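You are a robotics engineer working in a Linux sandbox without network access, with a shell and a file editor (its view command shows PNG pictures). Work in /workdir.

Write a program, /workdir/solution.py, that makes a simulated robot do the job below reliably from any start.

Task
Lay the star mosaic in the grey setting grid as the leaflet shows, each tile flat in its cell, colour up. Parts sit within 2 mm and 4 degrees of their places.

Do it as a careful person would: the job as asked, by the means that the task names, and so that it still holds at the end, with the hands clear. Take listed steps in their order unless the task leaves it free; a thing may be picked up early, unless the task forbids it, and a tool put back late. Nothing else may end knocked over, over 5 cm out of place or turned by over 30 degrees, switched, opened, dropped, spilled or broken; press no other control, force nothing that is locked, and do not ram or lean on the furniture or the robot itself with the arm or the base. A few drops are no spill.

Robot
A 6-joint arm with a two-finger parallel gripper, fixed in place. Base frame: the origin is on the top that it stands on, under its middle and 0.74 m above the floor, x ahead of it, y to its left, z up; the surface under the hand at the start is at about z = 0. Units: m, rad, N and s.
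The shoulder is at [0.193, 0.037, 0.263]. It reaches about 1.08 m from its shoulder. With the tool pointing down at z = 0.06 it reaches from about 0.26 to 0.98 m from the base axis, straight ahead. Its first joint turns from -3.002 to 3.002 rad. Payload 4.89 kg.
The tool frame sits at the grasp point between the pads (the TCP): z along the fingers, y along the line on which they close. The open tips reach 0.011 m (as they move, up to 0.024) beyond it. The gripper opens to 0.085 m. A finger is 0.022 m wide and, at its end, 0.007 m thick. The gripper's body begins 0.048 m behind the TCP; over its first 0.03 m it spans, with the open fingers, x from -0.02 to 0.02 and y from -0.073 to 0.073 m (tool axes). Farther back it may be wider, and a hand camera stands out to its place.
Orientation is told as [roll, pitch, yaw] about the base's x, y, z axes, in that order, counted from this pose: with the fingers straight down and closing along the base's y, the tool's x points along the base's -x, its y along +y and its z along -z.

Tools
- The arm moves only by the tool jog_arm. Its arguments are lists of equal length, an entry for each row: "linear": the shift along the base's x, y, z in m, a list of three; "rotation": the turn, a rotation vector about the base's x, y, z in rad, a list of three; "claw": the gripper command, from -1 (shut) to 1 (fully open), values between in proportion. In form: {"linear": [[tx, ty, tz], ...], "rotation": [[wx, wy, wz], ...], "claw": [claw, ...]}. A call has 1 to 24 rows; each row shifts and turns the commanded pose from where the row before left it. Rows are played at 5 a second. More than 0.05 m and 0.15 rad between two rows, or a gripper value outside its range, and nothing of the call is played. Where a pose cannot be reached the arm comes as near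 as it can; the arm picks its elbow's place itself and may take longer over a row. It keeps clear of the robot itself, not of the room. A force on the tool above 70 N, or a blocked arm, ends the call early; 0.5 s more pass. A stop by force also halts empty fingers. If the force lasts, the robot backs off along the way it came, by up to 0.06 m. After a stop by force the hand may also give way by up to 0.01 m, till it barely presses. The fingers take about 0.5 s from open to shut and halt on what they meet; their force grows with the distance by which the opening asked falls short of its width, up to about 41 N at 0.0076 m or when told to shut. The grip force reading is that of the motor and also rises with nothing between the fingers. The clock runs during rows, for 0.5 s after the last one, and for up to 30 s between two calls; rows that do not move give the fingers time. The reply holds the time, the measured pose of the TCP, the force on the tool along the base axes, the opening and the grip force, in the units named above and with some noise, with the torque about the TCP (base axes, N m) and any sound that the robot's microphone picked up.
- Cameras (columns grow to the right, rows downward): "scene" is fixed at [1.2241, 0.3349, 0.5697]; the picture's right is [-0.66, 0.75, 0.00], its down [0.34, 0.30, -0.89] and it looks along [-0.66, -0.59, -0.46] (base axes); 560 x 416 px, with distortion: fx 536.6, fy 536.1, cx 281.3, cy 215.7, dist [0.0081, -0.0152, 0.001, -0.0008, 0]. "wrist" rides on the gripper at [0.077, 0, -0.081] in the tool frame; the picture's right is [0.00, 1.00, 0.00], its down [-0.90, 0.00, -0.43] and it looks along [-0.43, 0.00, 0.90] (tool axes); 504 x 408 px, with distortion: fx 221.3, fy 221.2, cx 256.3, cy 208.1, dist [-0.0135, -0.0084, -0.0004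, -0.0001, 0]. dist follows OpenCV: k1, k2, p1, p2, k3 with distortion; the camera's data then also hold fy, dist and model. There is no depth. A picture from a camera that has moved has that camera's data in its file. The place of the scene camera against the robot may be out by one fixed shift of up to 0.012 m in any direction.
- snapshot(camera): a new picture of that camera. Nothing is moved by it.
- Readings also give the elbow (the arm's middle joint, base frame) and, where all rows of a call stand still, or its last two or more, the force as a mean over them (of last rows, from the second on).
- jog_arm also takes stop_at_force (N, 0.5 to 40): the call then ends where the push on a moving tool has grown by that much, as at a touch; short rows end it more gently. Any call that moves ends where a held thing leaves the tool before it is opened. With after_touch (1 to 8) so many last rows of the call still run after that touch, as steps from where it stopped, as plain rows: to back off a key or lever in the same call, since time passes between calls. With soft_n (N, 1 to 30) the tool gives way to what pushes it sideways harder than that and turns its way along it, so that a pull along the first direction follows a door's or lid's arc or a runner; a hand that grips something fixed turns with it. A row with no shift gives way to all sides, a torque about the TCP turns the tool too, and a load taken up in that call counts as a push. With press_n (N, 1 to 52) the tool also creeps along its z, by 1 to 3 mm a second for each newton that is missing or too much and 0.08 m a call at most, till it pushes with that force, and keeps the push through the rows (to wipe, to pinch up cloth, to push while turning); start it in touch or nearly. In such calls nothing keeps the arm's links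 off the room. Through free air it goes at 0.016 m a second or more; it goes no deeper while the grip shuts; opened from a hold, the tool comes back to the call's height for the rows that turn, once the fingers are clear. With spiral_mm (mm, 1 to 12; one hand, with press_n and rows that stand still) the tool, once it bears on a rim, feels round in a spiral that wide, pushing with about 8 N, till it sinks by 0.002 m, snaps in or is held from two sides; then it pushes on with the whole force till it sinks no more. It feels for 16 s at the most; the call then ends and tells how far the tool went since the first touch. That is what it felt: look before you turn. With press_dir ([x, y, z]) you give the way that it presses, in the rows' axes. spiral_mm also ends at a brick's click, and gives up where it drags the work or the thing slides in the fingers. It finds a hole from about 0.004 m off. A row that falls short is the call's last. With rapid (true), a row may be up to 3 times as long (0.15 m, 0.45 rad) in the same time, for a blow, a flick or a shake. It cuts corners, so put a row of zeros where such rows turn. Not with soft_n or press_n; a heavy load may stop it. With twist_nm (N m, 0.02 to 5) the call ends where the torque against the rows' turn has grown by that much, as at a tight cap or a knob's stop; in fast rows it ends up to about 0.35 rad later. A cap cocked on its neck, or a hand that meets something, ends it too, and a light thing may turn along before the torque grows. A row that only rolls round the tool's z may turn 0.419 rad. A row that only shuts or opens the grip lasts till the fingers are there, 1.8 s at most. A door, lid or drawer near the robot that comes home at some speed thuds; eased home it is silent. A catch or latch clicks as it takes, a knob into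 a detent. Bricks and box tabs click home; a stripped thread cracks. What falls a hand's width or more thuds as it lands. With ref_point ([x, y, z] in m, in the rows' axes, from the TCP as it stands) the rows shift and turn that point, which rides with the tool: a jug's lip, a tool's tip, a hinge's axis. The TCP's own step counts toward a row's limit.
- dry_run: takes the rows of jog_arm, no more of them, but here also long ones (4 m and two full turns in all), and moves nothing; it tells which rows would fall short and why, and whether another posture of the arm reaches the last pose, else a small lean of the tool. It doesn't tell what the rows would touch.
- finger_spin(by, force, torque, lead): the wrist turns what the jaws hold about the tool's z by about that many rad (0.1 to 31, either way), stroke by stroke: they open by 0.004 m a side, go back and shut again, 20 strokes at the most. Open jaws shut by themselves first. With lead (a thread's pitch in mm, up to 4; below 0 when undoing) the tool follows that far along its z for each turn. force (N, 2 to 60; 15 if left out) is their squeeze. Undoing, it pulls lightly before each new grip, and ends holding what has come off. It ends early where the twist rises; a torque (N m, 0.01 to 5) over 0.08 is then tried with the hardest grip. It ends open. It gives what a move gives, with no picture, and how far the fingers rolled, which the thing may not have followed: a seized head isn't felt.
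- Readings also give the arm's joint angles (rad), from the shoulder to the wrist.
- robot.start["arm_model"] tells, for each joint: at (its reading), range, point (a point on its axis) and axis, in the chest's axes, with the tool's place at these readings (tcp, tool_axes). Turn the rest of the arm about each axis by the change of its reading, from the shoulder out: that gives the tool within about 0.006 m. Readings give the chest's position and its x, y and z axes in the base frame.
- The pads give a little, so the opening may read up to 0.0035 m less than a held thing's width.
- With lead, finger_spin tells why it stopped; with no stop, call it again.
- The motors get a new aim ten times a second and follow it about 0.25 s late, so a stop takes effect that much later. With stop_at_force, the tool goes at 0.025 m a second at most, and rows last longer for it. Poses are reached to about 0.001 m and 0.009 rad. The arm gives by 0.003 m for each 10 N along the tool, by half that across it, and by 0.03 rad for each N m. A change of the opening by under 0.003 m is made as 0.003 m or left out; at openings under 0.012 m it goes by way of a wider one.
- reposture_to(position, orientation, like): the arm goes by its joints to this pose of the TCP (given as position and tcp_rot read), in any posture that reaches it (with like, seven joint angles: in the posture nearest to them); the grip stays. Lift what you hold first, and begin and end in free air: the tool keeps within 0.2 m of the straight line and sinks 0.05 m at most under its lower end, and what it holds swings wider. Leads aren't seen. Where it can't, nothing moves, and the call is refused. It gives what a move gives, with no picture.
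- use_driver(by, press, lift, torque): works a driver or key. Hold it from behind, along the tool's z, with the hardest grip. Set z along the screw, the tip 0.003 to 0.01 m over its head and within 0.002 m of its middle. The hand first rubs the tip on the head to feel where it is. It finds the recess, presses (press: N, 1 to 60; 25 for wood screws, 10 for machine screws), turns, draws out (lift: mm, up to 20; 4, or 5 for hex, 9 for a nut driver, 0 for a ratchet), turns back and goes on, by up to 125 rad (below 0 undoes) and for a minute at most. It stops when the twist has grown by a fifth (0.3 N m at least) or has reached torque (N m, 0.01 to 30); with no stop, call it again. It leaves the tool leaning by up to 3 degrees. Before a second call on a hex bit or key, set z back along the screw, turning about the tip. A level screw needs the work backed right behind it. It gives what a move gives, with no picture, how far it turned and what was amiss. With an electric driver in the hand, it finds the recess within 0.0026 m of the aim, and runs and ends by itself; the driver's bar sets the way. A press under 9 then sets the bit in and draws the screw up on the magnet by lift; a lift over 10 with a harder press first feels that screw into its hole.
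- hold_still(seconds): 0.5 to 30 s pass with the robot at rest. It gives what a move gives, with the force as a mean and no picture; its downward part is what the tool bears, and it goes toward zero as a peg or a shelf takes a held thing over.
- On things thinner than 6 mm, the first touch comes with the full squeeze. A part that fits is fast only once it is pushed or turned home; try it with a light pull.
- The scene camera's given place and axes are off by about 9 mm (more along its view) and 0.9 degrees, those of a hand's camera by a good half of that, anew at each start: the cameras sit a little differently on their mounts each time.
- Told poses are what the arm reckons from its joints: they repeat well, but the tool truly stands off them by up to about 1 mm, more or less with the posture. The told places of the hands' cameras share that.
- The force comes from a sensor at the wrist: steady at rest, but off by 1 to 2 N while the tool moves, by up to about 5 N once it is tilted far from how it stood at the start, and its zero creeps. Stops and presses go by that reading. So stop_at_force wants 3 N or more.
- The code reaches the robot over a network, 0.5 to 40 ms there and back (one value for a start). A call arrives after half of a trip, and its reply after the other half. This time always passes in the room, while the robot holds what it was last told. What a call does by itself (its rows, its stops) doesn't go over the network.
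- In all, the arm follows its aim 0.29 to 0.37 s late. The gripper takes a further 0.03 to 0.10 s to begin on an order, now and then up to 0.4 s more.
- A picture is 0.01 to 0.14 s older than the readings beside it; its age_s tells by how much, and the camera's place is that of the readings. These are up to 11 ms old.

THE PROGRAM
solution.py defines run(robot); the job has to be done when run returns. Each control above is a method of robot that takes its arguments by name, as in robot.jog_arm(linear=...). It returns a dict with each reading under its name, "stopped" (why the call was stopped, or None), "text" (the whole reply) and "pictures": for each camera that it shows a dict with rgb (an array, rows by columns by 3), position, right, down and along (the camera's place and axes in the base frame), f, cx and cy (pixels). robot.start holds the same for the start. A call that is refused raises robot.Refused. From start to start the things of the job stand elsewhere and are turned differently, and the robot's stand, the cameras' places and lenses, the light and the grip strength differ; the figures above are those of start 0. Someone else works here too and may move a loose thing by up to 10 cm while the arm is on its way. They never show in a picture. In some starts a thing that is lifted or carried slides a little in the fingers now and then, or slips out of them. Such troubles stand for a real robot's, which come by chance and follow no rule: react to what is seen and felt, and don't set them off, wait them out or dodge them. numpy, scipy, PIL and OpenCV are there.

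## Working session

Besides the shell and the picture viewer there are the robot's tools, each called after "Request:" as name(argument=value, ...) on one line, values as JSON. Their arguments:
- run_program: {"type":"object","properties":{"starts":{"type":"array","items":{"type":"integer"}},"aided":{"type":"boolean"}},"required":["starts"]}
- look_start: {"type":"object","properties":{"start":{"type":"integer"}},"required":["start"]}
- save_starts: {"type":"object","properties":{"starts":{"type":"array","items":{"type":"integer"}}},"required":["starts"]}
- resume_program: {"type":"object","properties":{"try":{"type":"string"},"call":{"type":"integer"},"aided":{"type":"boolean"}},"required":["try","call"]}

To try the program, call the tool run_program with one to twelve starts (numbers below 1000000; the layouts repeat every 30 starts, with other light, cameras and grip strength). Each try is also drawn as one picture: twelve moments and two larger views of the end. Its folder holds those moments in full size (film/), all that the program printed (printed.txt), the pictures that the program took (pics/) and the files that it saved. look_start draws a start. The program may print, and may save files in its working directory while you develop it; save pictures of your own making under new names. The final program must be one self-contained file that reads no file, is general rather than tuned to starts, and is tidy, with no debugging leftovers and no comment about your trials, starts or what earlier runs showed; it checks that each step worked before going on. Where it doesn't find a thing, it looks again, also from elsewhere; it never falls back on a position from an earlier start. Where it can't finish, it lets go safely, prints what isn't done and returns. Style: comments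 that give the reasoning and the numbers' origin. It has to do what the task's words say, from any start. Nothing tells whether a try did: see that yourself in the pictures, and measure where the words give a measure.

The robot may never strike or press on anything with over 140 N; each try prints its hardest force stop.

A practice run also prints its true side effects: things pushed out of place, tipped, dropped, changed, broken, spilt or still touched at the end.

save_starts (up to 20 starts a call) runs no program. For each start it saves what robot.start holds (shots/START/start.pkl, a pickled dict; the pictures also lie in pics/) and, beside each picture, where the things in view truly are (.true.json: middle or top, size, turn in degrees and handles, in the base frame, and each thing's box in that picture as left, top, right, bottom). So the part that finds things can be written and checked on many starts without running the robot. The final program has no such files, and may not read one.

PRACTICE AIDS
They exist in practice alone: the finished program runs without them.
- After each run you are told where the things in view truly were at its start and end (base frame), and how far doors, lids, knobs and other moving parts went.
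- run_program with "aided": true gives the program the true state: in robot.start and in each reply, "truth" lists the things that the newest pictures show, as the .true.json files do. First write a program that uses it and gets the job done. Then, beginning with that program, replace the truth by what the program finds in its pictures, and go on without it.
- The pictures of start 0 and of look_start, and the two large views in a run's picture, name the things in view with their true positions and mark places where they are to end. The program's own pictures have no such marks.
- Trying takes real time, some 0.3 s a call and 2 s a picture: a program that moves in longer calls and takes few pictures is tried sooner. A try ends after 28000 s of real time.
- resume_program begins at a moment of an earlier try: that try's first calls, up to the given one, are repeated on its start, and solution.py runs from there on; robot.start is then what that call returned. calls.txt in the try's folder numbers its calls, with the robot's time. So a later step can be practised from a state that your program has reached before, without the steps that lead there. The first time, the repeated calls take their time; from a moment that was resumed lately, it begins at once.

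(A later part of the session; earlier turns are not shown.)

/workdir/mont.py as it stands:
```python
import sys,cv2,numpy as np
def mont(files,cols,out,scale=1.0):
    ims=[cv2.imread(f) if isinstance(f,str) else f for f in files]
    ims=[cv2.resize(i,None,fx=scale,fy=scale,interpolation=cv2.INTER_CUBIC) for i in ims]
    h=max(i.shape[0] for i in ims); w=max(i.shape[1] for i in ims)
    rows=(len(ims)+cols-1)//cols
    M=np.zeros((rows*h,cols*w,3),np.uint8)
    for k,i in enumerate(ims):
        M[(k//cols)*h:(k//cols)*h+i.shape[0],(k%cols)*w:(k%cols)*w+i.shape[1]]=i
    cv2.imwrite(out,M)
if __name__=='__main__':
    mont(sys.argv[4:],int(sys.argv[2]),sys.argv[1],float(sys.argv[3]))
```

Request:
run_program(starts=[210,216,220,223,225,226,228,230,233,235,237,238])

```text
start 210: the program ran to its end; ended at 1030 s after 682 calls; force stops 0; side effects: none; picture: runs/029_start210/film.png
truly, at the start (base frame, m): mosaic setting grid middle [0.484, -0.338, 0.014], turned -179.0 degrees; diamond tile middle [0.686, -0.26, 0.017], turned 58.0 degrees; diamond tile middle [0.758, -0.48, 0.017], turned 177.0 degrees; diamond tile middle [0.822, -0.375, 0.017], turned -179.0 degrees; diamond tile middle [0.903, -0.395, 0.017], turned -90.0 degrees; diamond tile middle [0.694, -0.48, 0.017], turned -178.0 degrees; diamond tile middle [0.758, -0.375, 0.017], turned 177.0 degrees; diamond tile middle [0.839, -0.463, 0.017], turned 86.0 degrees; diamond tile middle [0.94, -0.332, 0.014], turned 91.0 degrees; triangle tile middle [0.788, -0.206, 0.008], turned 92.0 degrees; triangle tile middle [0.763, -0.275, 0.017], turned 177.0 degrees; triangle tile middle [0.694, -0.337, 0.017], turned 80.0 degrees; triangle tile middle [0.878, -0.208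, 0.011], turned -3.0 degrees; square tile middle [0.103, -0.283, 0.017], turned 50.0 degrees; square tile middle [0.177, -0.275, 0.017], turned 177.0 degrees; square tile middle [0.243, -0.275, 0.017], turned -179.0 degrees
truly, at the end (base frame, m): mosaic setting grid middle [0.484, -0.338, 0.014], turned -179.0 degrees; diamond tile middle [0.501, -0.377, 0.032], turned 24.0 degrees; diamond tile middle [0.445, -0.356, 0.032], turned 114.0 degrees; diamond tile middle [0.466, -0.3, 0.032], turned -156.0 degrees; diamond tile middle [0.522, -0.322, 0.032], turned -66.0 degrees; diamond tile middle [0.468, -0.378, 0.032], turned 158.0 degrees; diamond tile middle [0.498, -0.299, 0.032], turned 159.0 degrees; diamond tile middle [0.444, -0.324, 0.032], turned 69.0 degrees; diamond tile middle [0.522, -0.354, 0.032], turned 69.0 degrees; triangle tile middle [0.482, -0.276, 0.032], turned 91.0 degrees; triangle tile middle [0.421, -0.339, 0.032], turned -179.0 degrees; triangle tile middle [0.485, -0.401, 0.032], turned -89.0 degrees; triangle tile middle [0.546, -0.337, 0.032], turned 0.0 degrees; square tile middle [0.426, -0.284, 0.032], turned 1.0 degrees; square tile middle [0.538, -0.282, 0.032], turned -179.0 degrees; square tile middle [0.429, -0.396, 0.032], turned -178.0 degrees
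The mosaic is laid.

start 216: the program ran to its end; ended at 893 s after 567 calls; force stops 0; side effects: none; picture: runs/029_start216/film.png
truly, at the start (base frame, m): mosaic setting grid middle [0.493, -0.369, 0.014], turned 175.0 degrees; diamond tile middle [0.704, -0.375, 0.017], turned -175.0 degrees; diamond tile middle [0.758, -0.48, 0.017], turned 177.0 degrees; diamond tile middle [0.83, -0.388, 0.017], turned -9.0 degrees; diamond tile middle [0.906, -0.534, 0.016], turned 166.0 degrees; diamond tile middle [0.746, -0.203, 0.008], turned 92.0 degrees; diamond tile middle [0.758, -0.375, 0.017], turned 177.0 degrees; diamond tile middle [0.688, -0.462, 0.017], turned -82.0 degrees; diamond tile middle [0.914, -0.424, 0.017], turned -43.0 degrees; triangle tile middle [0.695, -0.286, 0.017], turned 24.0 degrees; triangle tile middle [0.763, -0.274, 0.017], turned 177.0 degrees; triangle tile middle [0.826, -0.22, 0.012], turned -140.0 degrees; triangle tile middle [0.899, -0.234, 0.017], turned 153.0 degrees; square tile middle [0.313, -0.368, 0.017], turned 38.0 degrees; square tile middle [0.187, -0.301, 0.017], turned -173.0 degrees; square tile middle [0.065, -0.336, 0.014], turned -11.0 degrees
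truly, at the end (base frame, m): mosaic setting grid middle [0.493, -0.369, 0.014], turned 175.0 degrees; diamond tile middle [0.48, -0.328, 0.032], turned -163.0 degrees; diamond tile middle [0.534, -0.356, 0.032], turned 107.0 degrees; diamond tile middle [0.452, -0.382, 0.032], turned -72.0 degrees; diamond tile middle [0.505, -0.41, 0.032], turned -162.0 degrees; diamond tile middle [0.531, -0.388, 0.032], turned 62.0 degrees; diamond tile middle [0.473, -0.406, 0.032], turned 152.0 degrees; diamond tile middle [0.455, -0.349, 0.032], turned -117.0 degrees; diamond tile middle [0.513, -0.331, 0.032], turned -28.0 degrees; triangle tile middle [0.555, -0.374, 0.032], turned -5.0 degrees; triangle tile middle [0.43, -0.362, 0.032], turned 175.0 degrees; triangle tile middle [0.488, -0.431, 0.032], turned -95.0 degrees; triangle tile middle [0.498, -0.306, 0.032], turned 84.0 degrees; square tile middle [0.552, -0.319, 0.032], turned 85.0 degrees; square tile middle [0.442, -0.308, 0.032], turned -95.0 degrees; square tile middle [0.543, -0.429, 0.032], turned -5.0 degrees
The mosaic is laid.

start 220: the program ran to its end; ended at 870 s after 577 calls; force stops 0; side effects: none; picture: runs/029_start220/film.png
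truly, at the start (base frame, m): mosaic setting grid middle [0.501, -0.324, 0.014], turned -172.0 degrees; diamond tile middle [0.694, -0.375, 0.017], turned -178.0 degrees; diamond tile middle [0.758, -0.48, 0.017], turned 177.0 degrees; diamond tile middle [0.822, -0.375, 0.017], turned -179.0 degrees; diamond tile middle [0.886, -0.48, 0.017], turned 179.0 degrees; diamond tile middle [0.694, -0.48, 0.017], turned -178.0 degrees; diamond tile middle [0.758, -0.375, 0.017], turned 177.0 degrees; diamond tile middle [0.937, -0.229, 0.013], turned -125.0 degrees; diamond tile middle [0.899, -0.391, 0.017], turned -161.0 degrees; triangle tile middle [0.736, -0.206, 0.008], turned 89.0 degrees; triangle tile middle [0.811, -0.48, 0.017], turned -17.0 degrees; triangle tile middle [0.848, -0.208, 0.008], turned 90.0 degrees; triangle tile middle [0.924, -0.302, 0.017], turned -84.0 degrees; square tile middle [0.271, -0.204, 0.012], turned 163.0 degrees; square tile middle [0.108, -0.276, 0.017], turned 77.0 degrees; square tile middle [0.243, -0.275, 0.017], turned -179.0 degrees
truly, at the end (base frame, m): mosaic setting grid middle [0.501, -0.324, 0.014], turned -172.0 degrees; diamond tile middle [0.479, -0.287, 0.032], turned -149.0 degrees; diamond tile middle [0.523, -0.361, 0.032], turned -149.0 degrees; diamond tile middle [0.464, -0.346, 0.032], turned 120.0 degrees; diamond tile middle [0.538, -0.303, 0.032], turned 120.0 degrees; diamond tile middle [0.49, -0.365, 0.032], turned 166.0 degrees; diamond tile middle [0.512, -0.283, 0.032], turned 165.0 degrees; diamond tile middle [0.543, -0.335, 0.032], turned -105.0 degrees; diamond tile middle [0.46, -0.314, 0.032], turned -105.0 degrees; triangle tile middle [0.563, -0.316, 0.032], turned 8.0 degrees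; triangle tile middle [0.439, -0.333, 0.032], turned -172.0 degrees; triangle tile middle [0.493, -0.262, 0.032], turned 98.0 degrees; triangle tile middle [0.51, -0.386, 0.032], turned -82.0 degrees; square tile middle [0.549, -0.261, 0.032], turned -172.0 degrees; square tile middle [0.454, -0.387, 0.032], turned 97.0 degrees; square tile middle [0.564, -0.371, 0.032], turned -172.0 degrees
The mosaic is laid.

start 223: the program ran to its end; ended at 861 s after 557 calls; force stops 0; side effects: none; picture: runs/029_start223/film.png
truly, at the start (base frame, m): mosaic setting grid middle [0.49, -0.385, 0.014], turned 178.0 degrees; diamond tile middle [0.697, -0.342, 0.017], turned -22.0 degrees; diamond tile middle [0.758, -0.48, 0.017], turned 177.0 degrees; diamond tile middle [0.841, -0.268, 0.017], turned 3.0 degrees; diamond tile middle [0.924, -0.501, 0.017], turned -95.0 degrees; diamond tile middle [0.694, -0.48, 0.017], turned -178.0 degrees; diamond tile middle [0.829, -0.371, 0.017], turned -142.0 degrees; diamond tile middle [0.822, -0.48, 0.017], turned -179.0 degrees; diamond tile middle [0.938, -0.413, 0.014], turned -54.0 degrees; triangle tile middle [0.69, -0.241, 0.017], turned -133.0 degrees; triangle tile middle [0.763, -0.274, 0.017], turned 177.0 degrees; triangle tile middle [0.914, -0.206, 0.008], turned 105.0 degrees; triangle tile middle [0.907, -0.295, 0.017], turned 56.0 degrees; square tile middle [0.056, -0.325, 0.013], turned -99.0 degrees; square tile middle [0.177, -0.275, 0.017], turned 177.0 degrees; square tile middle [0.243, -0.275, 0.017], turned -179.0 degrees
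truly, at the end (base frame, m): mosaic setting grid middle [0.49, -0.385, 0.014], turned 178.0 degrees; diamond tile middle [0.451, -0.4, 0.032], turned -70.0 degrees; diamond tile middle [0.476, -0.345, 0.032], turned -160.0 degrees; diamond tile middle [0.506, -0.425, 0.032], turned 20.0 degrees; diamond tile middle [0.531, -0.371, 0.032], turned -70.0 degrees; diamond tile middle [0.508, -0.346, 0.032], turned 155.0 degrees; diamond tile middle [0.53, -0.403, 0.032], turned -115.0 degrees; diamond tile middle [0.472, -0.424, 0.032], turned 155.0 degrees; diamond tile middle [0.452, -0.367, 0.032], turned 65.0 degrees; triangle tile middle [0.489, -0.448, 0.032], turned -92.0 degrees; triangle tile middle [0.428, -0.382, 0.032], turned 178.0 degrees; triangle tile middle [0.493, -0.322, 0.032], turned 88.0 degrees; triangle tile middle [0.553, -0.388, 0.032], turned -2.0 degrees; square tile middle [0.543, -0.443, 0.032], turned -92.0 degrees; square tile middle [0.548, -0.331, 0.032], turned 178.0 degrees; square tile middle [0.433, -0.438, 0.032], turned 178.0 degrees
The mosaic is laid.

start 225: the program ran to its end; ended at 1024 s after 630 calls; force stops 0; side effects: none; picture: runs/029_start225/film.png
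truly, at the start (base frame, m): mosaic setting grid middle [0.501, -0.371, 0.014], turned -176.0 degrees; diamond tile middle [0.694, -0.375, 0.017], turned -178.0 degrees; diamond tile middle [0.758, -0.48, 0.017], turned 177.0 degrees; diamond tile middle [0.822, -0.375, 0.017], turned -179.0 degrees; diamond tile middle [0.886, -0.48, 0.017], turned 179.0 degrees; diamond tile middle [0.694, -0.48, 0.017], turned -178.0 degrees; diamond tile middle [0.758, -0.375, 0.017], turned 177.0 degrees; diamond tile middle [0.822, -0.48, 0.017], turned -179.0 degrees; diamond tile middle [0.886, -0.36, 0.017], turned 2.0 degrees; triangle tile middle [0.699, -0.244, 0.017], turned -98.0 degrees; triangle tile middle [0.891, -0.205, 0.008], turned 172.0 degrees; triangle tile middle [0.772, -0.198, 0.008], turned -50.0 degrees; triangle tile middle [0.891, -0.274, 0.017], turned 179.0 degrees; square tile middle [0.083, -0.289, 0.017], turned -178.0 degrees; square tile middle [0.177, -0.275, 0.017], turned 177.0 degrees; square tile middle [0.243, -0.275, 0.017], turned -179.0 degrees
truly, at the end (base frame, m): mosaic setting grid middle [0.501, -0.371, 0.014], turned -176.0 degrees; diamond tile middle [0.483, -0.333, 0.032], turned -153.0 degrees; diamond tile middle [0.521, -0.41, 0.032], turned -153.0 degrees; diamond tile middle [0.463, -0.39, 0.032], turned 117.0 degrees; diamond tile middle [0.54, -0.352, 0.032], turned 117.0 degrees; diamond tile middle [0.514, -0.331, 0.032], turned 162.0 degrees; diamond tile middle [0.461, -0.358, 0.032], turned 72.0 degrees; diamond tile middle [0.488, -0.412, 0.032], turned 162.0 degrees; diamond tile middle [0.542, -0.385, 0.032], turned 72.0 degrees; triangle tile middle [0.564, -0.367, 0.032], turned 4.0 degrees; triangle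 tile middle [0.438, -0.375, 0.032], turned -175.0 degrees; triangle tile middle [0.505, -0.434, 0.032], turned -86.0 degrees; triangle tile middle [0.496, -0.308, 0.032], turned 94.0 degrees; square tile middle [0.553, -0.312, 0.032], turned -176.0 degrees; square tile middle [0.45, -0.431, 0.032], turned -175.0 degrees; square tile middle [0.442, -0.32, 0.032], turned -176.0 degrees
The mosaic is laid.

start 226: the program ran to its end; ended at 915 s after 645 calls; force stops 0; side effects: none; picture: runs/029_start226/film.png
truly, at the start (base frame, m): mosaic setting grid middle [0.454, -0.301, 0.014], turned 177.0 degrees; diamond tile middle [0.639, -0.34, 0.017], turned -109.0 degrees; diamond tile middle [0.708, -0.43, 0.017], turned 177.0 degrees; diamond tile middle [0.772, -0.325, 0.017], turned -179.0 degrees; diamond tile middle [0.895, -0.406, 0.014], turned -81.0 degrees; diamond tile middle [0.644, -0.43, 0.017], turned -178.0 degrees; diamond tile middle [0.887, -0.164, 0.008], turned 38.0 degrees; diamond tile middle [0.773, -0.441, 0.017], turned -173.0 degrees; diamond tile middle [0.88, -0.33, 0.016], turned 131.0 degrees; triangle tile middle [0.649, -0.224, 0.017], turned -178.0 degrees; triangle tile middle [0.66, -0.153, 0.008], turned 17.0 degrees; triangle tile middle [0.764, -0.249, 0.017], turned -54.0 degrees; triangle tile middle [0.794, -0.153, 0.01], turned -13.0 degrees; square tile middle [0.044, -0.256, 0.017], turned -13.0 degrees; square tile middle [0.195, -0.22, 0.017], turned 73.0 degrees; square tile middle [0.264, -0.16, 0.013], turned -77.0 degrees
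truly, at the end (base frame, m): mosaic setting grid middle [0.454, -0.301, 0.014], turned 177.0 degrees; diamond tile middle [0.469, -0.342, 0.032], turned -160.0 degrees; diamond tile middle [0.44, -0.262, 0.032], turned -160.0 degrees; diamond tile middle [0.415, -0.316, 0.032], turned 110.0 degrees; diamond tile middle [0.495, -0.288, 0.032], turned -70.0 degrees; diamond tile middle [0.436, -0.34, 0.032], turned 155.0 degrees; diamond tile middle [0.493, -0.32, 0.032], turned 64.0 degrees; diamond tile middle [0.473, -0.263, 0.032], turned 155.0 degrees; diamond tile middle [0.416, -0.283, 0.032], turned 65.0 degrees; triangle tile middle [0.392, -0.298, 0.032], turned 177.0 degrees; triangle tile middle [0.517, -0.305, 0.032], turned -3.0 degrees; triangle tile middle [0.451, -0.364, 0.032], turned -93.0 degrees; triangle tile middle [0.457, -0.238, 0.032], turned 87.0 degrees; square tile middle [0.513, -0.249, 0.032], turned -3.0 degrees; square tile middle [0.396, -0.354, 0.032], turned -3.0 degrees; square tile middle [0.507, -0.36, 0.032], turned -93.0 degrees
The mosaic is laid.

start 228: the program ran to its end; ended at 915 s after 609 calls; force stops 0; side effects: none; picture: runs/029_start228/film.png
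truly, at the start (base frame, m): mosaic setting grid middle [0.504, -0.25, 0.014], turned -98.0 degrees; diamond tile middle [0.688, -0.28, 0.017], turned 17.0 degrees; diamond tile middle [0.758, -0.43, 0.017], turned 177.0 degrees; diamond tile middle [0.822, -0.325, 0.017], turned -179.0 degrees; diamond tile middle [0.918, -0.436, 0.017], turned -6.0 degrees; diamond tile middle [0.705, -0.39, 0.017], turned 170.0 degrees; diamond tile middle [0.758, -0.325, 0.017], turned 177.0 degrees; diamond tile middle [0.822, -0.43, 0.017], turned -179.0 degrees; diamond tile middle [0.912, -0.336, 0.017], turned 130.0 degrees; triangle tile middle [0.71, -0.158, 0.008], turned 107.0 degrees; triangle tile middle [0.816, -0.23, 0.017], turned -125.0 degrees; triangle tile middle [0.867, -0.157, 0.008], turned -100.0 degrees; triangle tile middle [0.896, -0.246, 0.017], turned -173.0 degrees; square tile middle [0.172, -0.228, 0.017], turned -95.0 degrees; square tile middle [0.064, -0.285, 0.014], turned 7.0 degrees; square tile middle [0.243, -0.225, 0.017], turned -179.0 degrees
truly, at the end (base frame, m): mosaic setting grid middle [0.504, -0.25, 0.014], turned -98.0 degrees; diamond tile middle [0.494, -0.209, 0.032], turned 14.0 degrees; diamond tile middle [0.515, -0.292, 0.032], turned -166.0 degrees; diamond tile middle [0.463, -0.261, 0.032], turned 104.0 degrees; diamond tile middle [0.545, -0.24, 0.032], turned -76.0 degrees; diamond tile middle [0.482, -0.286, 0.032], turned 150.0 degrees; diamond tile middle [0.468, -0.228, 0.032], turned -122.0 degrees; diamond tile middle [0.541, -0.272, 0.032], turned -121.0 degrees; diamond tile middle [0.526, -0.214, 0.032], turned 149.0 degrees; triangle tile middle [0.513, -0.188, 0.032], turned 82.0 degrees; triangle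 tile middle [0.442, -0.241, 0.032], turned 172.0 degrees; triangle tile middle [0.495, -0.312, 0.032], turned -98.0 degrees; triangle tile middle [0.566, -0.259, 0.032], turned -8.0 degrees; square tile middle [0.457, -0.187, 0.032], turned -98.0 degrees; square tile middle [0.567, -0.203, 0.032], turned -98.0 degrees; square tile middle [0.44, -0.297, 0.032], turned 172.0 degrees
The mosaic is laid.

start 230: the program ran to its end; ended at 1430 s after 912 calls; force stops 0; side effects: none; picture: runs/029_start230/film.png
truly, at the start (base frame, m): mosaic setting grid middle [0.398, -0.296, 0.014], turned 2.0 degrees; diamond tile middle [0.597, -0.391, 0.017], turned -2.0 degrees; diamond tile middle [0.672, -0.465, 0.017], turned -4.0 degrees; diamond tile middle [0.722, -0.375, 0.017], turned -179.0 degrees; diamond tile middle [0.836, -0.496, 0.015], turned -84.0 degrees; diamond tile middle [0.595, -0.464, 0.017], turned 88.0 degrees; diamond tile middle [0.658, -0.375, 0.017], turned 177.0 degrees; diamond tile middle [0.75, -0.464, 0.017], turned 24.0 degrees; diamond tile middle [0.813, -0.371, 0.017], turned 62.0 degrees; triangle tile middle [0.586, -0.254, 0.017], turned 82.0 degrees; triangle tile middle [0.675, -0.29, 0.017], turned 161.0 degrees; triangle tile middle [0.729, -0.2, 0.008], turned -18.0 degrees; triangle tile middle [0.84, -0.294, 0.008], turned 46.0 degrees; square tile middle [-0.04, -0.358, 0.014], turned -23.0 degrees; square tile middle [0.077, -0.275, 0.017], turned 177.0 degrees; square tile middle [0.142, -0.238, 0.017], turned -13.0 degrees
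truly, at the end (base frame, m): mosaic setting grid middle [0.399, -0.296, 0.014], turned 2.0 degrees; diamond tile middle [0.382, -0.257, 0.032], turned 24.0 degrees; diamond tile middle [0.416, -0.335, 0.032], turned 24.0 degrees; diamond tile middle [0.36, -0.313, 0.032], turned 114.0 degrees; diamond tile middle [0.438, -0.278, 0.032], turned 115.0 degrees; diamond tile middle [0.359, -0.28, 0.032], turned 70.0 degrees; diamond tile middle [0.383, -0.335, 0.032], turned 159.0 degrees; diamond tile middle [0.414, -0.256, 0.032], turned -21.0 degrees; diamond tile middle [0.439, -0.311, 0.032], turned 69.0 degrees; triangle tile middle [0.397, -0.233, 0.032], turned 92.0 degrees; triangle tile middle [0.336, -0.297, 0.032], turned -178.0 degrees; triangle tile middle [0.401, -0.358, 0.032], turned -88.0 degrees; triangle tile middle [0.461, -0.294, 0.032], turned 2.0 degrees; square tile middle [0.341, -0.242, 0.032], turned -87.0 degrees; square tile middle [0.455, -0.349, 0.032], turned -178.0 degrees; square tile middle [0.452, -0.239, 0.032], turned 2.0 degrees
The mosaic is laid.

start 233: the program ran to its end; ended at 895 s after 565 calls; force stops 0; side effects: none; picture: runs/029_start233/film.png
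truly, at the start (base frame, m): mosaic setting grid middle [0.5, -0.315, 0.014], turned -176.0 degrees; diamond tile middle [0.694, -0.375, 0.017], turned -178.0 degrees; diamond tile middle [0.758, -0.48, 0.017], turned 177.0 degrees; diamond tile middle [0.908, -0.465, 0.017], turned -12.0 degrees; diamond tile middle [0.759, -0.211, 0.008], turned 98.0 degrees; diamond tile middle [0.694, -0.48, 0.017], turned -178.0 degrees; diamond tile middle [0.758, -0.375, 0.017], turned 177.0 degrees; diamond tile middle [0.823, -0.513, 0.017], turned -165.0 degrees; diamond tile middle [0.886, -0.375, 0.017], turned 179.0 degrees; triangle tile middle [0.694, -0.295, 0.017], turned -22.0 degrees; triangle tile middle [0.771, -0.284, 0.017], turned 28.0 degrees; triangle tile middle [0.827, -0.274, 0.017], turned -179.0 degrees; triangle tile middle [0.921, -0.277, 0.017], turned -27.0 degrees; square tile middle [0.082, -0.381, 0.017], turned 76.0 degrees; square tile middle [0.177, -0.275, 0.017], turned 177.0 degrees; square tile middle [0.252, -0.208, 0.013], turned 168.0 degrees
truly, at the end (base frame, m): mosaic setting grid middle [0.5, -0.315, 0.014], turned -176.0 degrees; diamond tile middle [0.462, -0.334, 0.032], turned 116.0 degrees; diamond tile middle [0.481, -0.277, 0.032], turned -153.0 degrees; diamond tile middle [0.519, -0.353, 0.032], turned -154.0 degrees; diamond tile middle [0.538, -0.296, 0.032], turned 116.0 degrees; diamond tile middle [0.513, -0.274, 0.032], turned 162.0 degrees; diamond tile middle [0.54, -0.328, 0.032], turned -109.0 degrees; diamond tile middle [0.486, -0.355, 0.032], turned 162.0 degrees; diamond tile middle [0.459, -0.301, 0.032], turned 71.0 degrees; triangle tile middle [0.563, -0.311, 0.032], turned 4.0 degrees; triangle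 tile middle [0.495, -0.252, 0.032], turned 94.0 degrees; triangle tile middle [0.437, -0.319, 0.032], turned -176.0 degrees; triangle tile middle [0.504, -0.377, 0.032], turned -87.0 degrees; square tile middle [0.559, -0.366, 0.032], turned 94.0 degrees; square tile middle [0.551, -0.256, 0.032], turned -176.0 degrees; square tile middle [0.441, -0.263, 0.032], turned -176.0 degrees
The mosaic is laid.

start 235: the program ran to its end; ended at 908 s after 582 calls; force stops 0; side effects: none; picture: runs/029_start235/film.png
truly, at the start (base frame, m): mosaic setting grid middle [0.511, -0.324, 0.014], turned -179.0 degrees; diamond tile middle [0.93, -0.501, 0.016], turned 132.0 degrees; diamond tile middle [0.758, -0.48, 0.017], turned 177.0 degrees; diamond tile middle [0.822, -0.375, 0.017], turned -179.0 degrees; diamond tile middle [0.944, -0.381, 0.008], turned -173.0 degrees; diamond tile middle [0.829, -0.28, 0.017], turned 175.0 degrees; diamond tile middle [0.726, -0.36, 0.017], turned -153.0 degrees; diamond tile middle [0.826, -0.512, 0.017], turned 90.0 degrees; diamond tile middle [0.936, -0.212, 0.013], turned 129.0 degrees; triangle tile middle [0.685, -0.444, 0.017], turned 56.0 degrees; triangle tile middle [0.763, -0.274, 0.017], turned 177.0 degrees; triangle tile middle [0.792, -0.199, 0.008], turned -136.0 degrees; triangle tile middle [0.92, -0.297, 0.017], turned 86.0 degrees; square tile middle [0.165, -0.3, 0.017], turned -98.0 degrees; square tile middle [0.058, -0.341, 0.013], turned 98.0 degrees; square tile middle [0.243, -0.275, 0.017], turned -179.0 degrees
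truly, at the end (base frame, m): mosaic setting grid middle [0.511, -0.324, 0.014], turned -179.0 degrees; diamond tile middle [0.55, -0.308, 0.032], turned 114.0 degrees; diamond tile middle [0.529, -0.364, 0.032], turned -156.0 degrees; diamond tile middle [0.494, -0.286, 0.032], turned -156.0 degrees; diamond tile middle [0.473, -0.341, 0.032], turned 114.0 degrees; diamond tile middle [0.527, -0.285, 0.032], turned 159.0 degrees; diamond tile middle [0.496, -0.364, 0.032], turned 159.0 degrees; diamond tile middle [0.551, -0.34, 0.032], turned -111.0 degrees; diamond tile middle [0.472, -0.309, 0.032], turned 68.0 degrees; triangle tile middle [0.513, -0.387, 0.032], turned -89.0 degrees; triangle tile middle [0.574, -0.323, 0.032], turned 1.0 degrees; triangle tile middle [0.449, -0.326, 0.032], turned -179.0 degrees; triangle tile middle [0.51, -0.262, 0.032], turned 91.0 degrees; square tile middle [0.457, -0.381, 0.032], turned -89.0 degrees; square tile middle [0.565, -0.267, 0.032], turned 91.0 degrees; square tile middle [0.568, -0.378, 0.032], turned -179.0 degrees
The mosaic is laid.

start 237: the program ran to its end; ended at 1909 s after 1226 calls; force stops 0; side effects: none; picture: runs/029_start237/film.png
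truly, at the start (base frame, m): mosaic setting grid middle [0.403, -0.335, 0.014], turned -175.0 degrees; diamond tile middle [0.632, -0.4, 0.017], turned -87.0 degrees; diamond tile middle [0.658, -0.48, 0.017], turned 177.0 degrees; diamond tile middle [0.722, -0.375, 0.017], turned -179.0 degrees; diamond tile middle [0.839, -0.5, 0.013], turned -177.0 degrees; diamond tile middle [0.594, -0.48, 0.017], turned -178.0 degrees; diamond tile middle [0.667, -0.319, 0.017], turned 1.0 degrees; diamond tile middle [0.722, -0.48, 0.017], turned -179.0 degrees; diamond tile middle [0.786, -0.375, 0.017], turned 179.0 degrees; triangle tile middle [0.839, -0.417, 0.008], turned 15.0 degrees; triangle tile middle [0.595, -0.237, 0.017], turned 133.0 degrees; triangle tile middle [0.727, -0.257, 0.017], turned 26.0 degrees; triangle tile middle [0.84, -0.236, 0.008], turned -176.0 degrees; square tile middle [0.01, -0.275, 0.017], turned -178.0 degrees; square tile middle [0.204, -0.201, 0.008], turned 11.0 degrees; square tile middle [0.083, -0.319, 0.017], turned -93.0 degrees
truly, at the end (base frame, m): mosaic setting grid middle [0.403, -0.335, 0.014], turned -175.0 degrees; diamond tile middle [0.423, -0.374, 0.032], turned -153.0 degrees; diamond tile middle [0.441, -0.316, 0.032], turned 117.0 degrees; diamond tile middle [0.365, -0.355, 0.032], turned 118.0 degrees; diamond tile middle [0.384, -0.298, 0.032], turned 28.0 degrees; diamond tile middle [0.39, -0.376, 0.032], turned 163.0 degrees; diamond tile middle [0.415, -0.295, 0.032], turned -17.0 degrees; diamond tile middle [0.444, -0.348, 0.032], turned -108.0 degrees; diamond tile middle [0.363, -0.323, 0.032], turned 72.0 degrees; triangle tile middle [0.409, -0.398, 0.032], turned -85.0 degrees; triangle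 tile middle [0.398, -0.272, 0.032], turned 95.0 degrees; triangle tile middle [0.465, -0.329, 0.032], turned 5.0 degrees; triangle tile middle [0.34, -0.34, 0.032], turned -175.0 degrees; square tile middle [0.454, -0.275, 0.032], turned -175.0 degrees; square tile middle [0.343, -0.285, 0.032], turned 5.0 degrees; square tile middle [0.463, -0.386, 0.032], turned -85.0 degrees
The mosaic is laid.

start 238: the program ran to its end; ended at 998 s after 621 calls; force stops 0; side effects: none; picture: runs/029_start238/film.png
truly, at the start (base frame, m): mosaic setting grid middle [0.538, 0.014, 0.014], turned -138.0 degrees; diamond tile middle [0.677, 0.154, 0.017], turned -133.0 degrees; diamond tile middle [0.796, 0.124, 0.017], turned -138.0 degrees; diamond tile middle [0.748, 0.443, 0.008], turned 37.0 degrees; diamond tile middle [0.939, 0.245, 0.014], turned 159.0 degrees; diamond tile middle [0.751, 0.079, 0.017], turned -133.0 degrees; diamond tile middle [0.722, 0.199, 0.017], turned -138.0 degrees; diamond tile middle [0.842, 0.17, 0.017], turned -134.0 degrees; diamond tile middle [0.874, 0.294, 0.014], turned -136.0 degrees; triangle tile middle [0.601, 0.241, 0.017], turned 78.0 degrees; triangle tile middle [0.769, 0.288, 0.017], turned 114.0 degrees; triangle tile middle [0.699, 0.319, 0.017], turned -134.0 degrees; triangle tile middle [0.745, 0.364, 0.017], turned -136.0 degrees; square tile middle [0.176, -0.237, 0.013], turned 99.0 degrees; square tile middle [0.276, -0.022, 0.013], turned 161.0 degrees; square tile middle [0.263, -0.141, 0.017], turned 87.0 degrees
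truly, at the end (base frame, m): mosaic setting grid middle [0.538, 0.014, 0.014], turned -138.0 degrees; diamond tile middle [0.5, 0.033, 0.032], turned -115.0 degrees; diamond tile middle [0.557, 0.053, 0.032], turned 155.0 degrees; diamond tile middle [0.521, -0.024, 0.032], turned -26.0 degrees; diamond tile middle [0.576, -0.004, 0.032], turned -116.0 degrees; diamond tile middle [0.525, 0.054, 0.032], turned -160.0 degrees; diamond tile middle [0.552, -0.026, 0.032], turned -161.0 degrees; diamond tile middle [0.579, 0.029, 0.032], turned -71.0 degrees; diamond tile middle [0.498, 0.0, 0.032], turned 109.0 degrees; triangle tile middle [0.586, 0.056, 0.032], turned 43.0 degrees; triangle tile middle [0.496, 0.061, 0.032], turned 132.0 degrees; triangle tile middle [0.581, -0.032, 0.032], turned -48.0 degrees; triangle tile middle [0.492, -0.028, 0.032], turned -138.0 degrees; square tile middle [0.617, 0.01, 0.032], turned 42.0 degrees; square tile middle [0.46, 0.018, 0.032], turned 132.0 degrees; square tile middle [0.534, -0.064, 0.032], turned 132.0 degrees
The mosaic is laid.
```

```bash
cd /workdir; for s in 210 216 220 223 225 226 228 230 233 235 237 238; do echo "== $s"; grep -h 'TROUBLE\|GONE\|LOST\|RAISED\|take out\|drag \|push ' runs/029_start$s/dbg.txt | cut -c1-130; done; cat t_end.py; OMP_NUM_THREADS=1 timeout 500 python t_end.py v/a.png 4 0.9 029 210 216 220 223 225 226 228 230 233 235 237 238
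```

```text
== 210
TROUBLE the arm did not get through: stopped in row 5: the held thing left the tool; the commanded pose is now the measured one
TROUBLE the arm did not get through: stopped in row 5: the held thing left the tool; the commanded pose is now the measured one
TROUBLE the arm did not get through: stopped in row 5: the held thing left the tool; the commanded pose is now the measured one
TROUBLE the arm did not get through: stopped in row 6: the held thing left the tool; the commanded pose is now the measured one
TROUBLE the arm did not get through: stopped in row 6: the held thing left the tool; the commanded pose is now the measured one
== 216
== 220
TROUBLE a finger met something beside the red square
== 223
== 225
TROUBLE the arm did not get through: stopped in row 5: the held thing left the tool; the commanded pose is now the measured one
TROUBLE the arm did not get through: stopped in row 7: the held thing left the tool; the commanded pose is now the measured one
  GONE
TROUBLE the arm did not get through: stopped in row 6: the held thing left the tool; the commanded pose is now the measured one
== 226
  drag [ 23. -19.   0.] tilt 34 touch -1.5 level 23.6 [-0.3 -1.2  2.8]
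== 228
TROUBLE the arm did not get through: stopped in row 5: the held thing left the tool; the commanded pose is now the measured one
TROUBLE the arm did not get through: stopped in row 5: the held thing left the tool; the commanded pose is now the measured one
TROUBLE the arm did not get through: stopped in row 5: the held thing left the tool; the commanded pose is now the measured one
== 230
TROUBLE nothing is to be felt where a face should be
TROUBLE the arm did not get through: stopped in row 6: the held thing left the tool; the commanded pose is now the measured one
TROUBLE the arm did not get through: stopped in row 11: the held thing left the tool; the commanded pose is now the measured one
TROUBLE the arm did not get through: stopped in row 12: the held thing left the tool; the commanded pose is now the measured one
TROUBLE the arm did not get through: stopped in row 5: the held thing left the tool; the commanded pose is now the measured one
  drag [-14. -15.   0.] tilt 0 touch -0.3 level 15.2 [-1.   0.1  3.5]
TROUBLE a finger met something beside the green bar
  drag [-1. 20.  0.] tilt 0 touch -0.4 level 15.1 [-0.4 -0.3  2.9]
TROUBLE a finger met something beside the green bar
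TROUBLE the fingers did not close on the sides of the green bar
  drag [-1. 20.  0.] tilt 0 touch -0.5 level 15.1 [-0.3  0.6  3.1]
  drag [ -4. -40.   0.] tilt 0 touch -0.5 level 15.2 [-0.9  0.5  3.3]
  drag [ -5. -19.   0.] tilt 0 touch -0.5 level 15.2 [-0.6  0.8  3.2]
  drag [ -2. -20.   0.] tilt 0 touch -0.1 level 15.3 [-0.4  1.   2.5]
TROUBLE a finger met something beside the green bar
TROUBLE a finger met something beside the green bar
TROUBLE a finger met something beside the green bar
TROUBLE a finger met something beside the green bar
TROUBLE a finger met something beside the green bar
TROUBLE the green bar is not to be felt
TROUBLE a finger met something beside the green bar
TROUBLE a finger met something beside the green bar
TROUBLE a finger met something beside the green bar
TROUBLE a finger met something beside the green bar
TROUBLE a finger met something beside the green bar
  drag [ 10. -17.   0.] tilt 0 touch -0.0 level 15.4 [-0.1  0.4  3. ]
== 233
TROUBLE the fingers did not close on the sides of the blue diamond
== 235
TROUBLE the arm did not get through: stopped in row 5: the held thing left the tool; the commanded pose is now the measured one
TROUBLE the arm did not get through: stopped in row 6: the held thing left the tool; the commanded pose is now the measured one
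== 237
TROUBLE a finger met something beside the blue diamond
TROUBLE the arm did not get through: stopped in row 5: the held thing left the tool; the commanded pose is now the measured one
TROUBLE the arm did not get through: stopped in row 5: the held thing left the tool; the commanded pose is now the measured one
TROUBLE the arm did not get through: stopped in row 6: the held thing left the tool; the commanded pose is now the measured one
  drag [ -73. -229.    0.] tilt 34 touch -0.1 level 24.4 [ 2.8 -0.3  3.9]
  GONE
  drag [  23. -107.    0.] tilt 34 touch -1.4 level 17.0 [3.  0.1 3.1]
  drag [-13. -15.   0.] tilt 34 touch 0.1 level 17.7 [ 2.7 -1.   3.1]
  drag [  2. -20.   0.] tilt 34 touch -0.3 level 17.4 [ 2.6 -1.5  3.1]
TROUBLE the arm did not get through: stopped in row 10: the held thing left the tool; the commanded pose is now the measured one
TROUBLE the arm did not get through: stopped in row 5: the held thing left the tool; the commanded pose is now the measured one
== 238
TROUBLE nothing is to be felt where a face should be
TROUBLE the arm did not get through: stopped in row 8: the held thing left the tool; the commanded pose is now the measured one
TROUBLE the arm did not get through: stopped in row 6: the held thing left the tool; the commanded pose is now the measured one
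"""t_end.py out cols scale run s1 s2..: the last scene frame of each film"""
import sys,cv2,glob
from mont import mont
ims=[]
for s in sys.argv[5:]:
    im=cv2.imread(sorted(glob.glob('runs/%s_start%s/film/*'%(sys.argv[4],s)))[-1])[100:,:].copy(); cv2.putText(im,s,(5,25),0,.8,(0,255,255),2); ims.append(im)
mont(ims,int(sys.argv[2]),sys.argv[1],float(sys.argv[3]))
```

View /workdir/v/a.png

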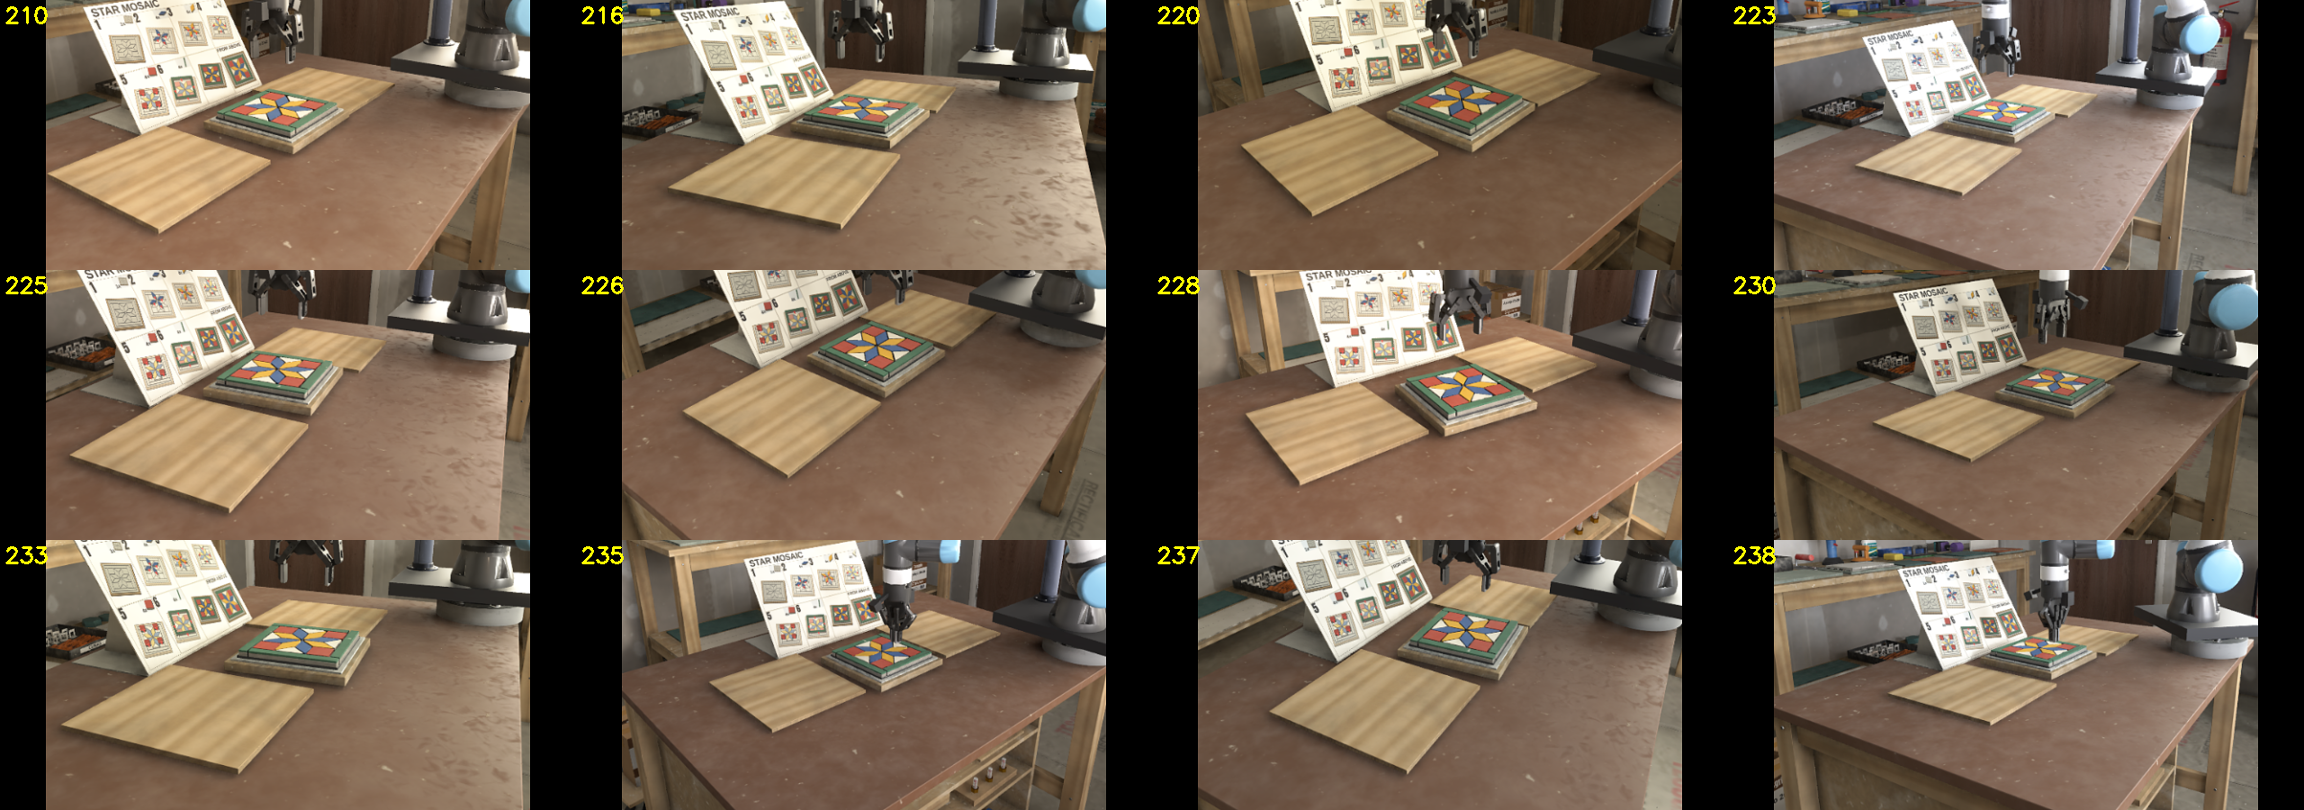

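```bash
cd /workdir; grep -v '^   note\|inspect' runs/029_start230/dbg.txt | awk '/^green bar/{f=1} f' | grep -v '^   \(body\|follow\|score\)' | cut -c1-120 | head -150
```

```text
green bar at [ 0.14  -0.425  0.02 ] t=788 f0 0.81
   try 1.00 0.89 1 tilt 0 low 8.5
  felt -0.1 top 24.4 fit 0.89
  grip up 1 cost 0.00 0.0181 25.3 [ 0.3 -0.3 -0.3] tilt 0
  held 0.81 [-0.16 -0.01  0.06] -1.6 loose 0.82 [-0.  -0.  -0.4] [-0.   0.1  0. ]
  cell 2 [ 0.35 -0.24 -0.05]
  stop True [ 0.44 -0.48  8.88] -5.5
  SEAT -0.4 
green bar at [ 0.02  -0.425  0.02 ] t=816 f0 0.80
   try 1.00 0.93 1 tilt 0 low 8.2
  grip  1 cost 2.91 0.0192 31.6 [ 0.3 -0.6 -1.2] tilt 23
  park [ 0.374 -0.47   0.016] True -0.4 tilt 15 face 0 
green bar at [ 0.374 -0.469  0.016] t=849 f0 1.00
   try 1.00 0.84 1 tilt 0 low -0.2
  felt -0.7 top 15.1 fit 0.81
  grip up 1 cost 0.00 0.0181 27.1 [ 0.   0.1 -0.1] tilt 0
  held 0.60 [ 0.51 -0.1   0.03] -1.6 loose 0.65 [ 0.1 -0.  -0.2] [ 0.  0. -0.]
  cell 3 [-0.43  0.02 -0.44]
  stop True [-0.08 -0.    9.93] 4.0
  SEAT -0.4 
green bar at [ 0.201 -0.425  0.021] t=876 f0 0.78
   try 0.94 0.89 1 tilt 0 low 8.5
  felt -0.1 top 24.3 fit 0.88
  grip up 1 cost 0.00 0.0181 26.2 [ 0.2  0.4 -0. ] tilt 0
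TROUBLE the arm did not get through: stopped in row 5: the held thing left the tool; the commanded pose is now the measu
green bar at [ 0.335 -0.389  0.044] t=898 f0 1.00
   try 0.90 0.76 1 tilt 0 low 8.0
  drag [-14. -15.   0.] tilt 0 touch -0.3 level 15.2 [-1.   0.1  3.5]
  dragged True [-13. -13.   2.] [-0.7  0.1 -0.3]
green bar at [ 0.258 -0.425  0.016] t=916 f1 1.00
   try 1.00 0.79 1 tilt 3 low -1.0
  felt -0.6 top 15.1 fit 0.88
TROUBLE a finger met something beside the green bar
green bar at [ 0.077 -0.457  0.022] t=938 f0 0.76
   try 1.00 0.90 1 tilt 0 low 8.2
  grip  1 cost 1.20 0.0181 28.4 [-0.1 -0.1 -0.4] tilt 8
  park [ 0.398 -0.47   0.016] True -0.7 tilt 8 face 0 
green bar at [ 0.398 -0.47   0.015] t=986 f0 1.00
   try 1.00 0.84 1 tilt 0 low -0.5
  felt -0.3 top 15.2 fit 0.83
  grip up 1 cost 0.00 0.0181 24.8 [-0.4 -0.2 -0.1] tilt 0
  held 0.75 [0.17 0.06 0.01] -1.5 loose 0.76 [-0.   0.  -0.1] [ 0.  0. -0.]
  cell 1 [ 0.25  0.1  -1.6 ]
  stop True [ 0.1  -0.12 11.18] -0.3
  SEAT -0.2 
green bar at [ 0.259 -0.424  0.015] t=1014 f2 1.00
   try 1.00 0.86 1 tilt 3 low -1.2
  drag [-1. 20.  0.] tilt 0 touch -0.4 level 15.1 [-0.4 -0.3  2.9]
  dragged False [-0. 19.  2.] [ 0.5 -2.8  4. ]
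green bar at [ 0.259 -0.406  0.015] t=1035 f3 1.00
   try 1.00 0.81 1 tilt 4 low -1.4
   try 1.00 0.78 2 tilt 0 low -0.7
TROUBLE a finger met something beside the green bar
green bar at [ 0.259 -0.407  0.015] t=1056 f4 1.00
   try 1.00 0.82 1 tilt 0 low -0.8
   try 0.99 0.78 2 tilt 0 low -0.6
  grip  1 cost 1.34 0.008 0.1 [ 0.2 -0.2 -0.4] tilt 16
TROUBLE the fingers did not close on the sides of the green bar
green bar at [ 0.257 -0.409  0.025] t=1080 f5 1.00
   try 0.99 0.91 1 tilt 0 low -0.1
  drag [-1. 20.  0.] tilt 0 touch -0.5 level 15.1 [-0.3  0.6  3.1]
  dragged False [-0. 18.  2.] [-0.5 -2.9  4.5]
green bar at [ 0.263 -0.388  0.016] t=1098 f6 1.00
   try 0.99 0.88 1 tilt 6 low -5.9
  drag [ -4. -40.   0.] tilt 0 touch -0.5 level 15.2 [-0.9  0.5  3.3]
  dragged True [-1. -8.  2.] [-1.  -1.2  2. ]
green bar at [ 0.263 -0.397  0.016] t=1118 f7 1.00
   try 0.99 0.89 1 tilt 0 low -0.6
  drag [ -5. -19.   0.] tilt 0 touch -0.5 level 15.2 [-0.6  0.8  3.2]
  dragged False [ -4. -20.   2.] [0.5 2.  2. ]
green bar at [ 0.259 -0.409  0.016] t=1138 f8 1.00
   try 1.00 0.95 1 tilt 0 low -0.7
  drag [ -2. -20.   0.] tilt 0 touch -0.1 level 15.3 [-0.4  1.   2.5]
  dragged True [ -1. -12.   2.] [-1.2 -1.6  2.8]
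green bar at [ 0.259 -0.42   0.015] t=1158 f9 1.00
   try 1.00 0.88 1 tilt 3 low -1.1
  felt -0.2 top 15.4 fit 0.88
TROUBLE a finger met something beside the green bar
green bar at [ 0.26  -0.421  0.015] t=1178 f10 1.00
   try 0.99 0.85 1 tilt 4 low -0.8
  felt -0.4 top 15.4 fit 0.92
TROUBLE a finger met something beside the green bar
green bar at [ 0.26  -0.421  0.015] t=1197 f11 1.00
   try 0.99 0.83 1 tilt 0 low -0.9
TROUBLE a finger met something beside the green bar
green bar at [ 0.26  -0.421  0.015] t=1214 f12 1.00
   try 1.00 0.81 1 tilt 3 low -1.2
  felt -0.1 top 15.3 fit 0.88
TROUBLE a finger met something beside the green bar
green bar at [ 0.26  -0.421  0.015] t=1234 f13 1.00
   try 0.90 0.79 1 tilt 0 low 7.0
   try 0.99 0.79 2 tilt 0 low 0.1
  felt -1.0 top 15.1 fit 0.83
TROUBLE a finger met something beside the green bar
green bar at [ 0.26  -0.421  0.015] t=1255 f14 1.00
   try 1.00 0.85 1 tilt 0 low -0.0
   try 1.00 0.75 2 tilt 0 low -0.2
TROUBLE the green bar is not to be felt
green bar at [ 0.257 -0.428  0.033] t=1274 f15 1.00
   try 1.00 0.81 1 tilt 0 low -0.6
  felt -0.0 top 15.5 fit 0.88
TROUBLE a finger met something beside the green bar
green bar at [ 0.259 -0.421  0.016] t=1293 f16 1.00
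   try 0.99 0.84 1 tilt 2 low -0.7
   try 1.00 0.79 2 tilt 0 low -0.1
  felt -0.6 top 15.2 fit 0.84
TROUBLE a finger met something beside the green bar
green bar at [ 0.259 -0.421  0.015] t=1314 f17 1.00
   try 1.00 0.80 1 tilt 4 low -1.0
TROUBLE a finger met something beside the green bar
green bar at [ 0.259 -0.421  0.015] t=1331 f18 1.00
   try 1.00 0.84 1 tilt 2 low -0.8
  felt -0.0 top 15.3 fit 0.92
TROUBLE a finger met something beside the green bar
green bar at [ 0.259 -0.421  0.015] t=1350 f19 1.00
   try 1.00 0.78 1 tilt 0 low -0.3
  felt -0.2 top 15.4 fit 0.84
TROUBLE a finger met something beside the green bar
green bar at [ 0.259 -0.421  0.015] t=1370 f20 1.00
   try 1.00 0.78 1 tilt 3 low -1.3
   try 1.00 0.79 2 tilt 0 low -0.6
  drag [ 10. -17.   0.] tilt 0 touch -0.0 level 15.4 [-0.1  0.4  3. ]
  dragged False [ 11. -16.   1.] [-1.5  2.1  3. ]
green bar at [ 0.269 -0.437  0.015] t=1391 f21 1.00
   try 0.92 0.87 1 tilt 0 low 2.9
  felt -0.5 top 15.1 fit 0.88
  grip up 1 cost 0.00 0.0181 24.0 [-0.4  0.1  0.1] tilt 0
  held 0.76 [-0.38 -0.02  0.  ] -0.2 loose 0.74 [-0.1 -0.1 -0.5] [ 0.   0.4 -0. ]
  cell 0 [ 0.47  0.63 -0.78]
  stop True [ 0.43 -0.34 12.5 ] 0.5
  SEAT -0.3 
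```

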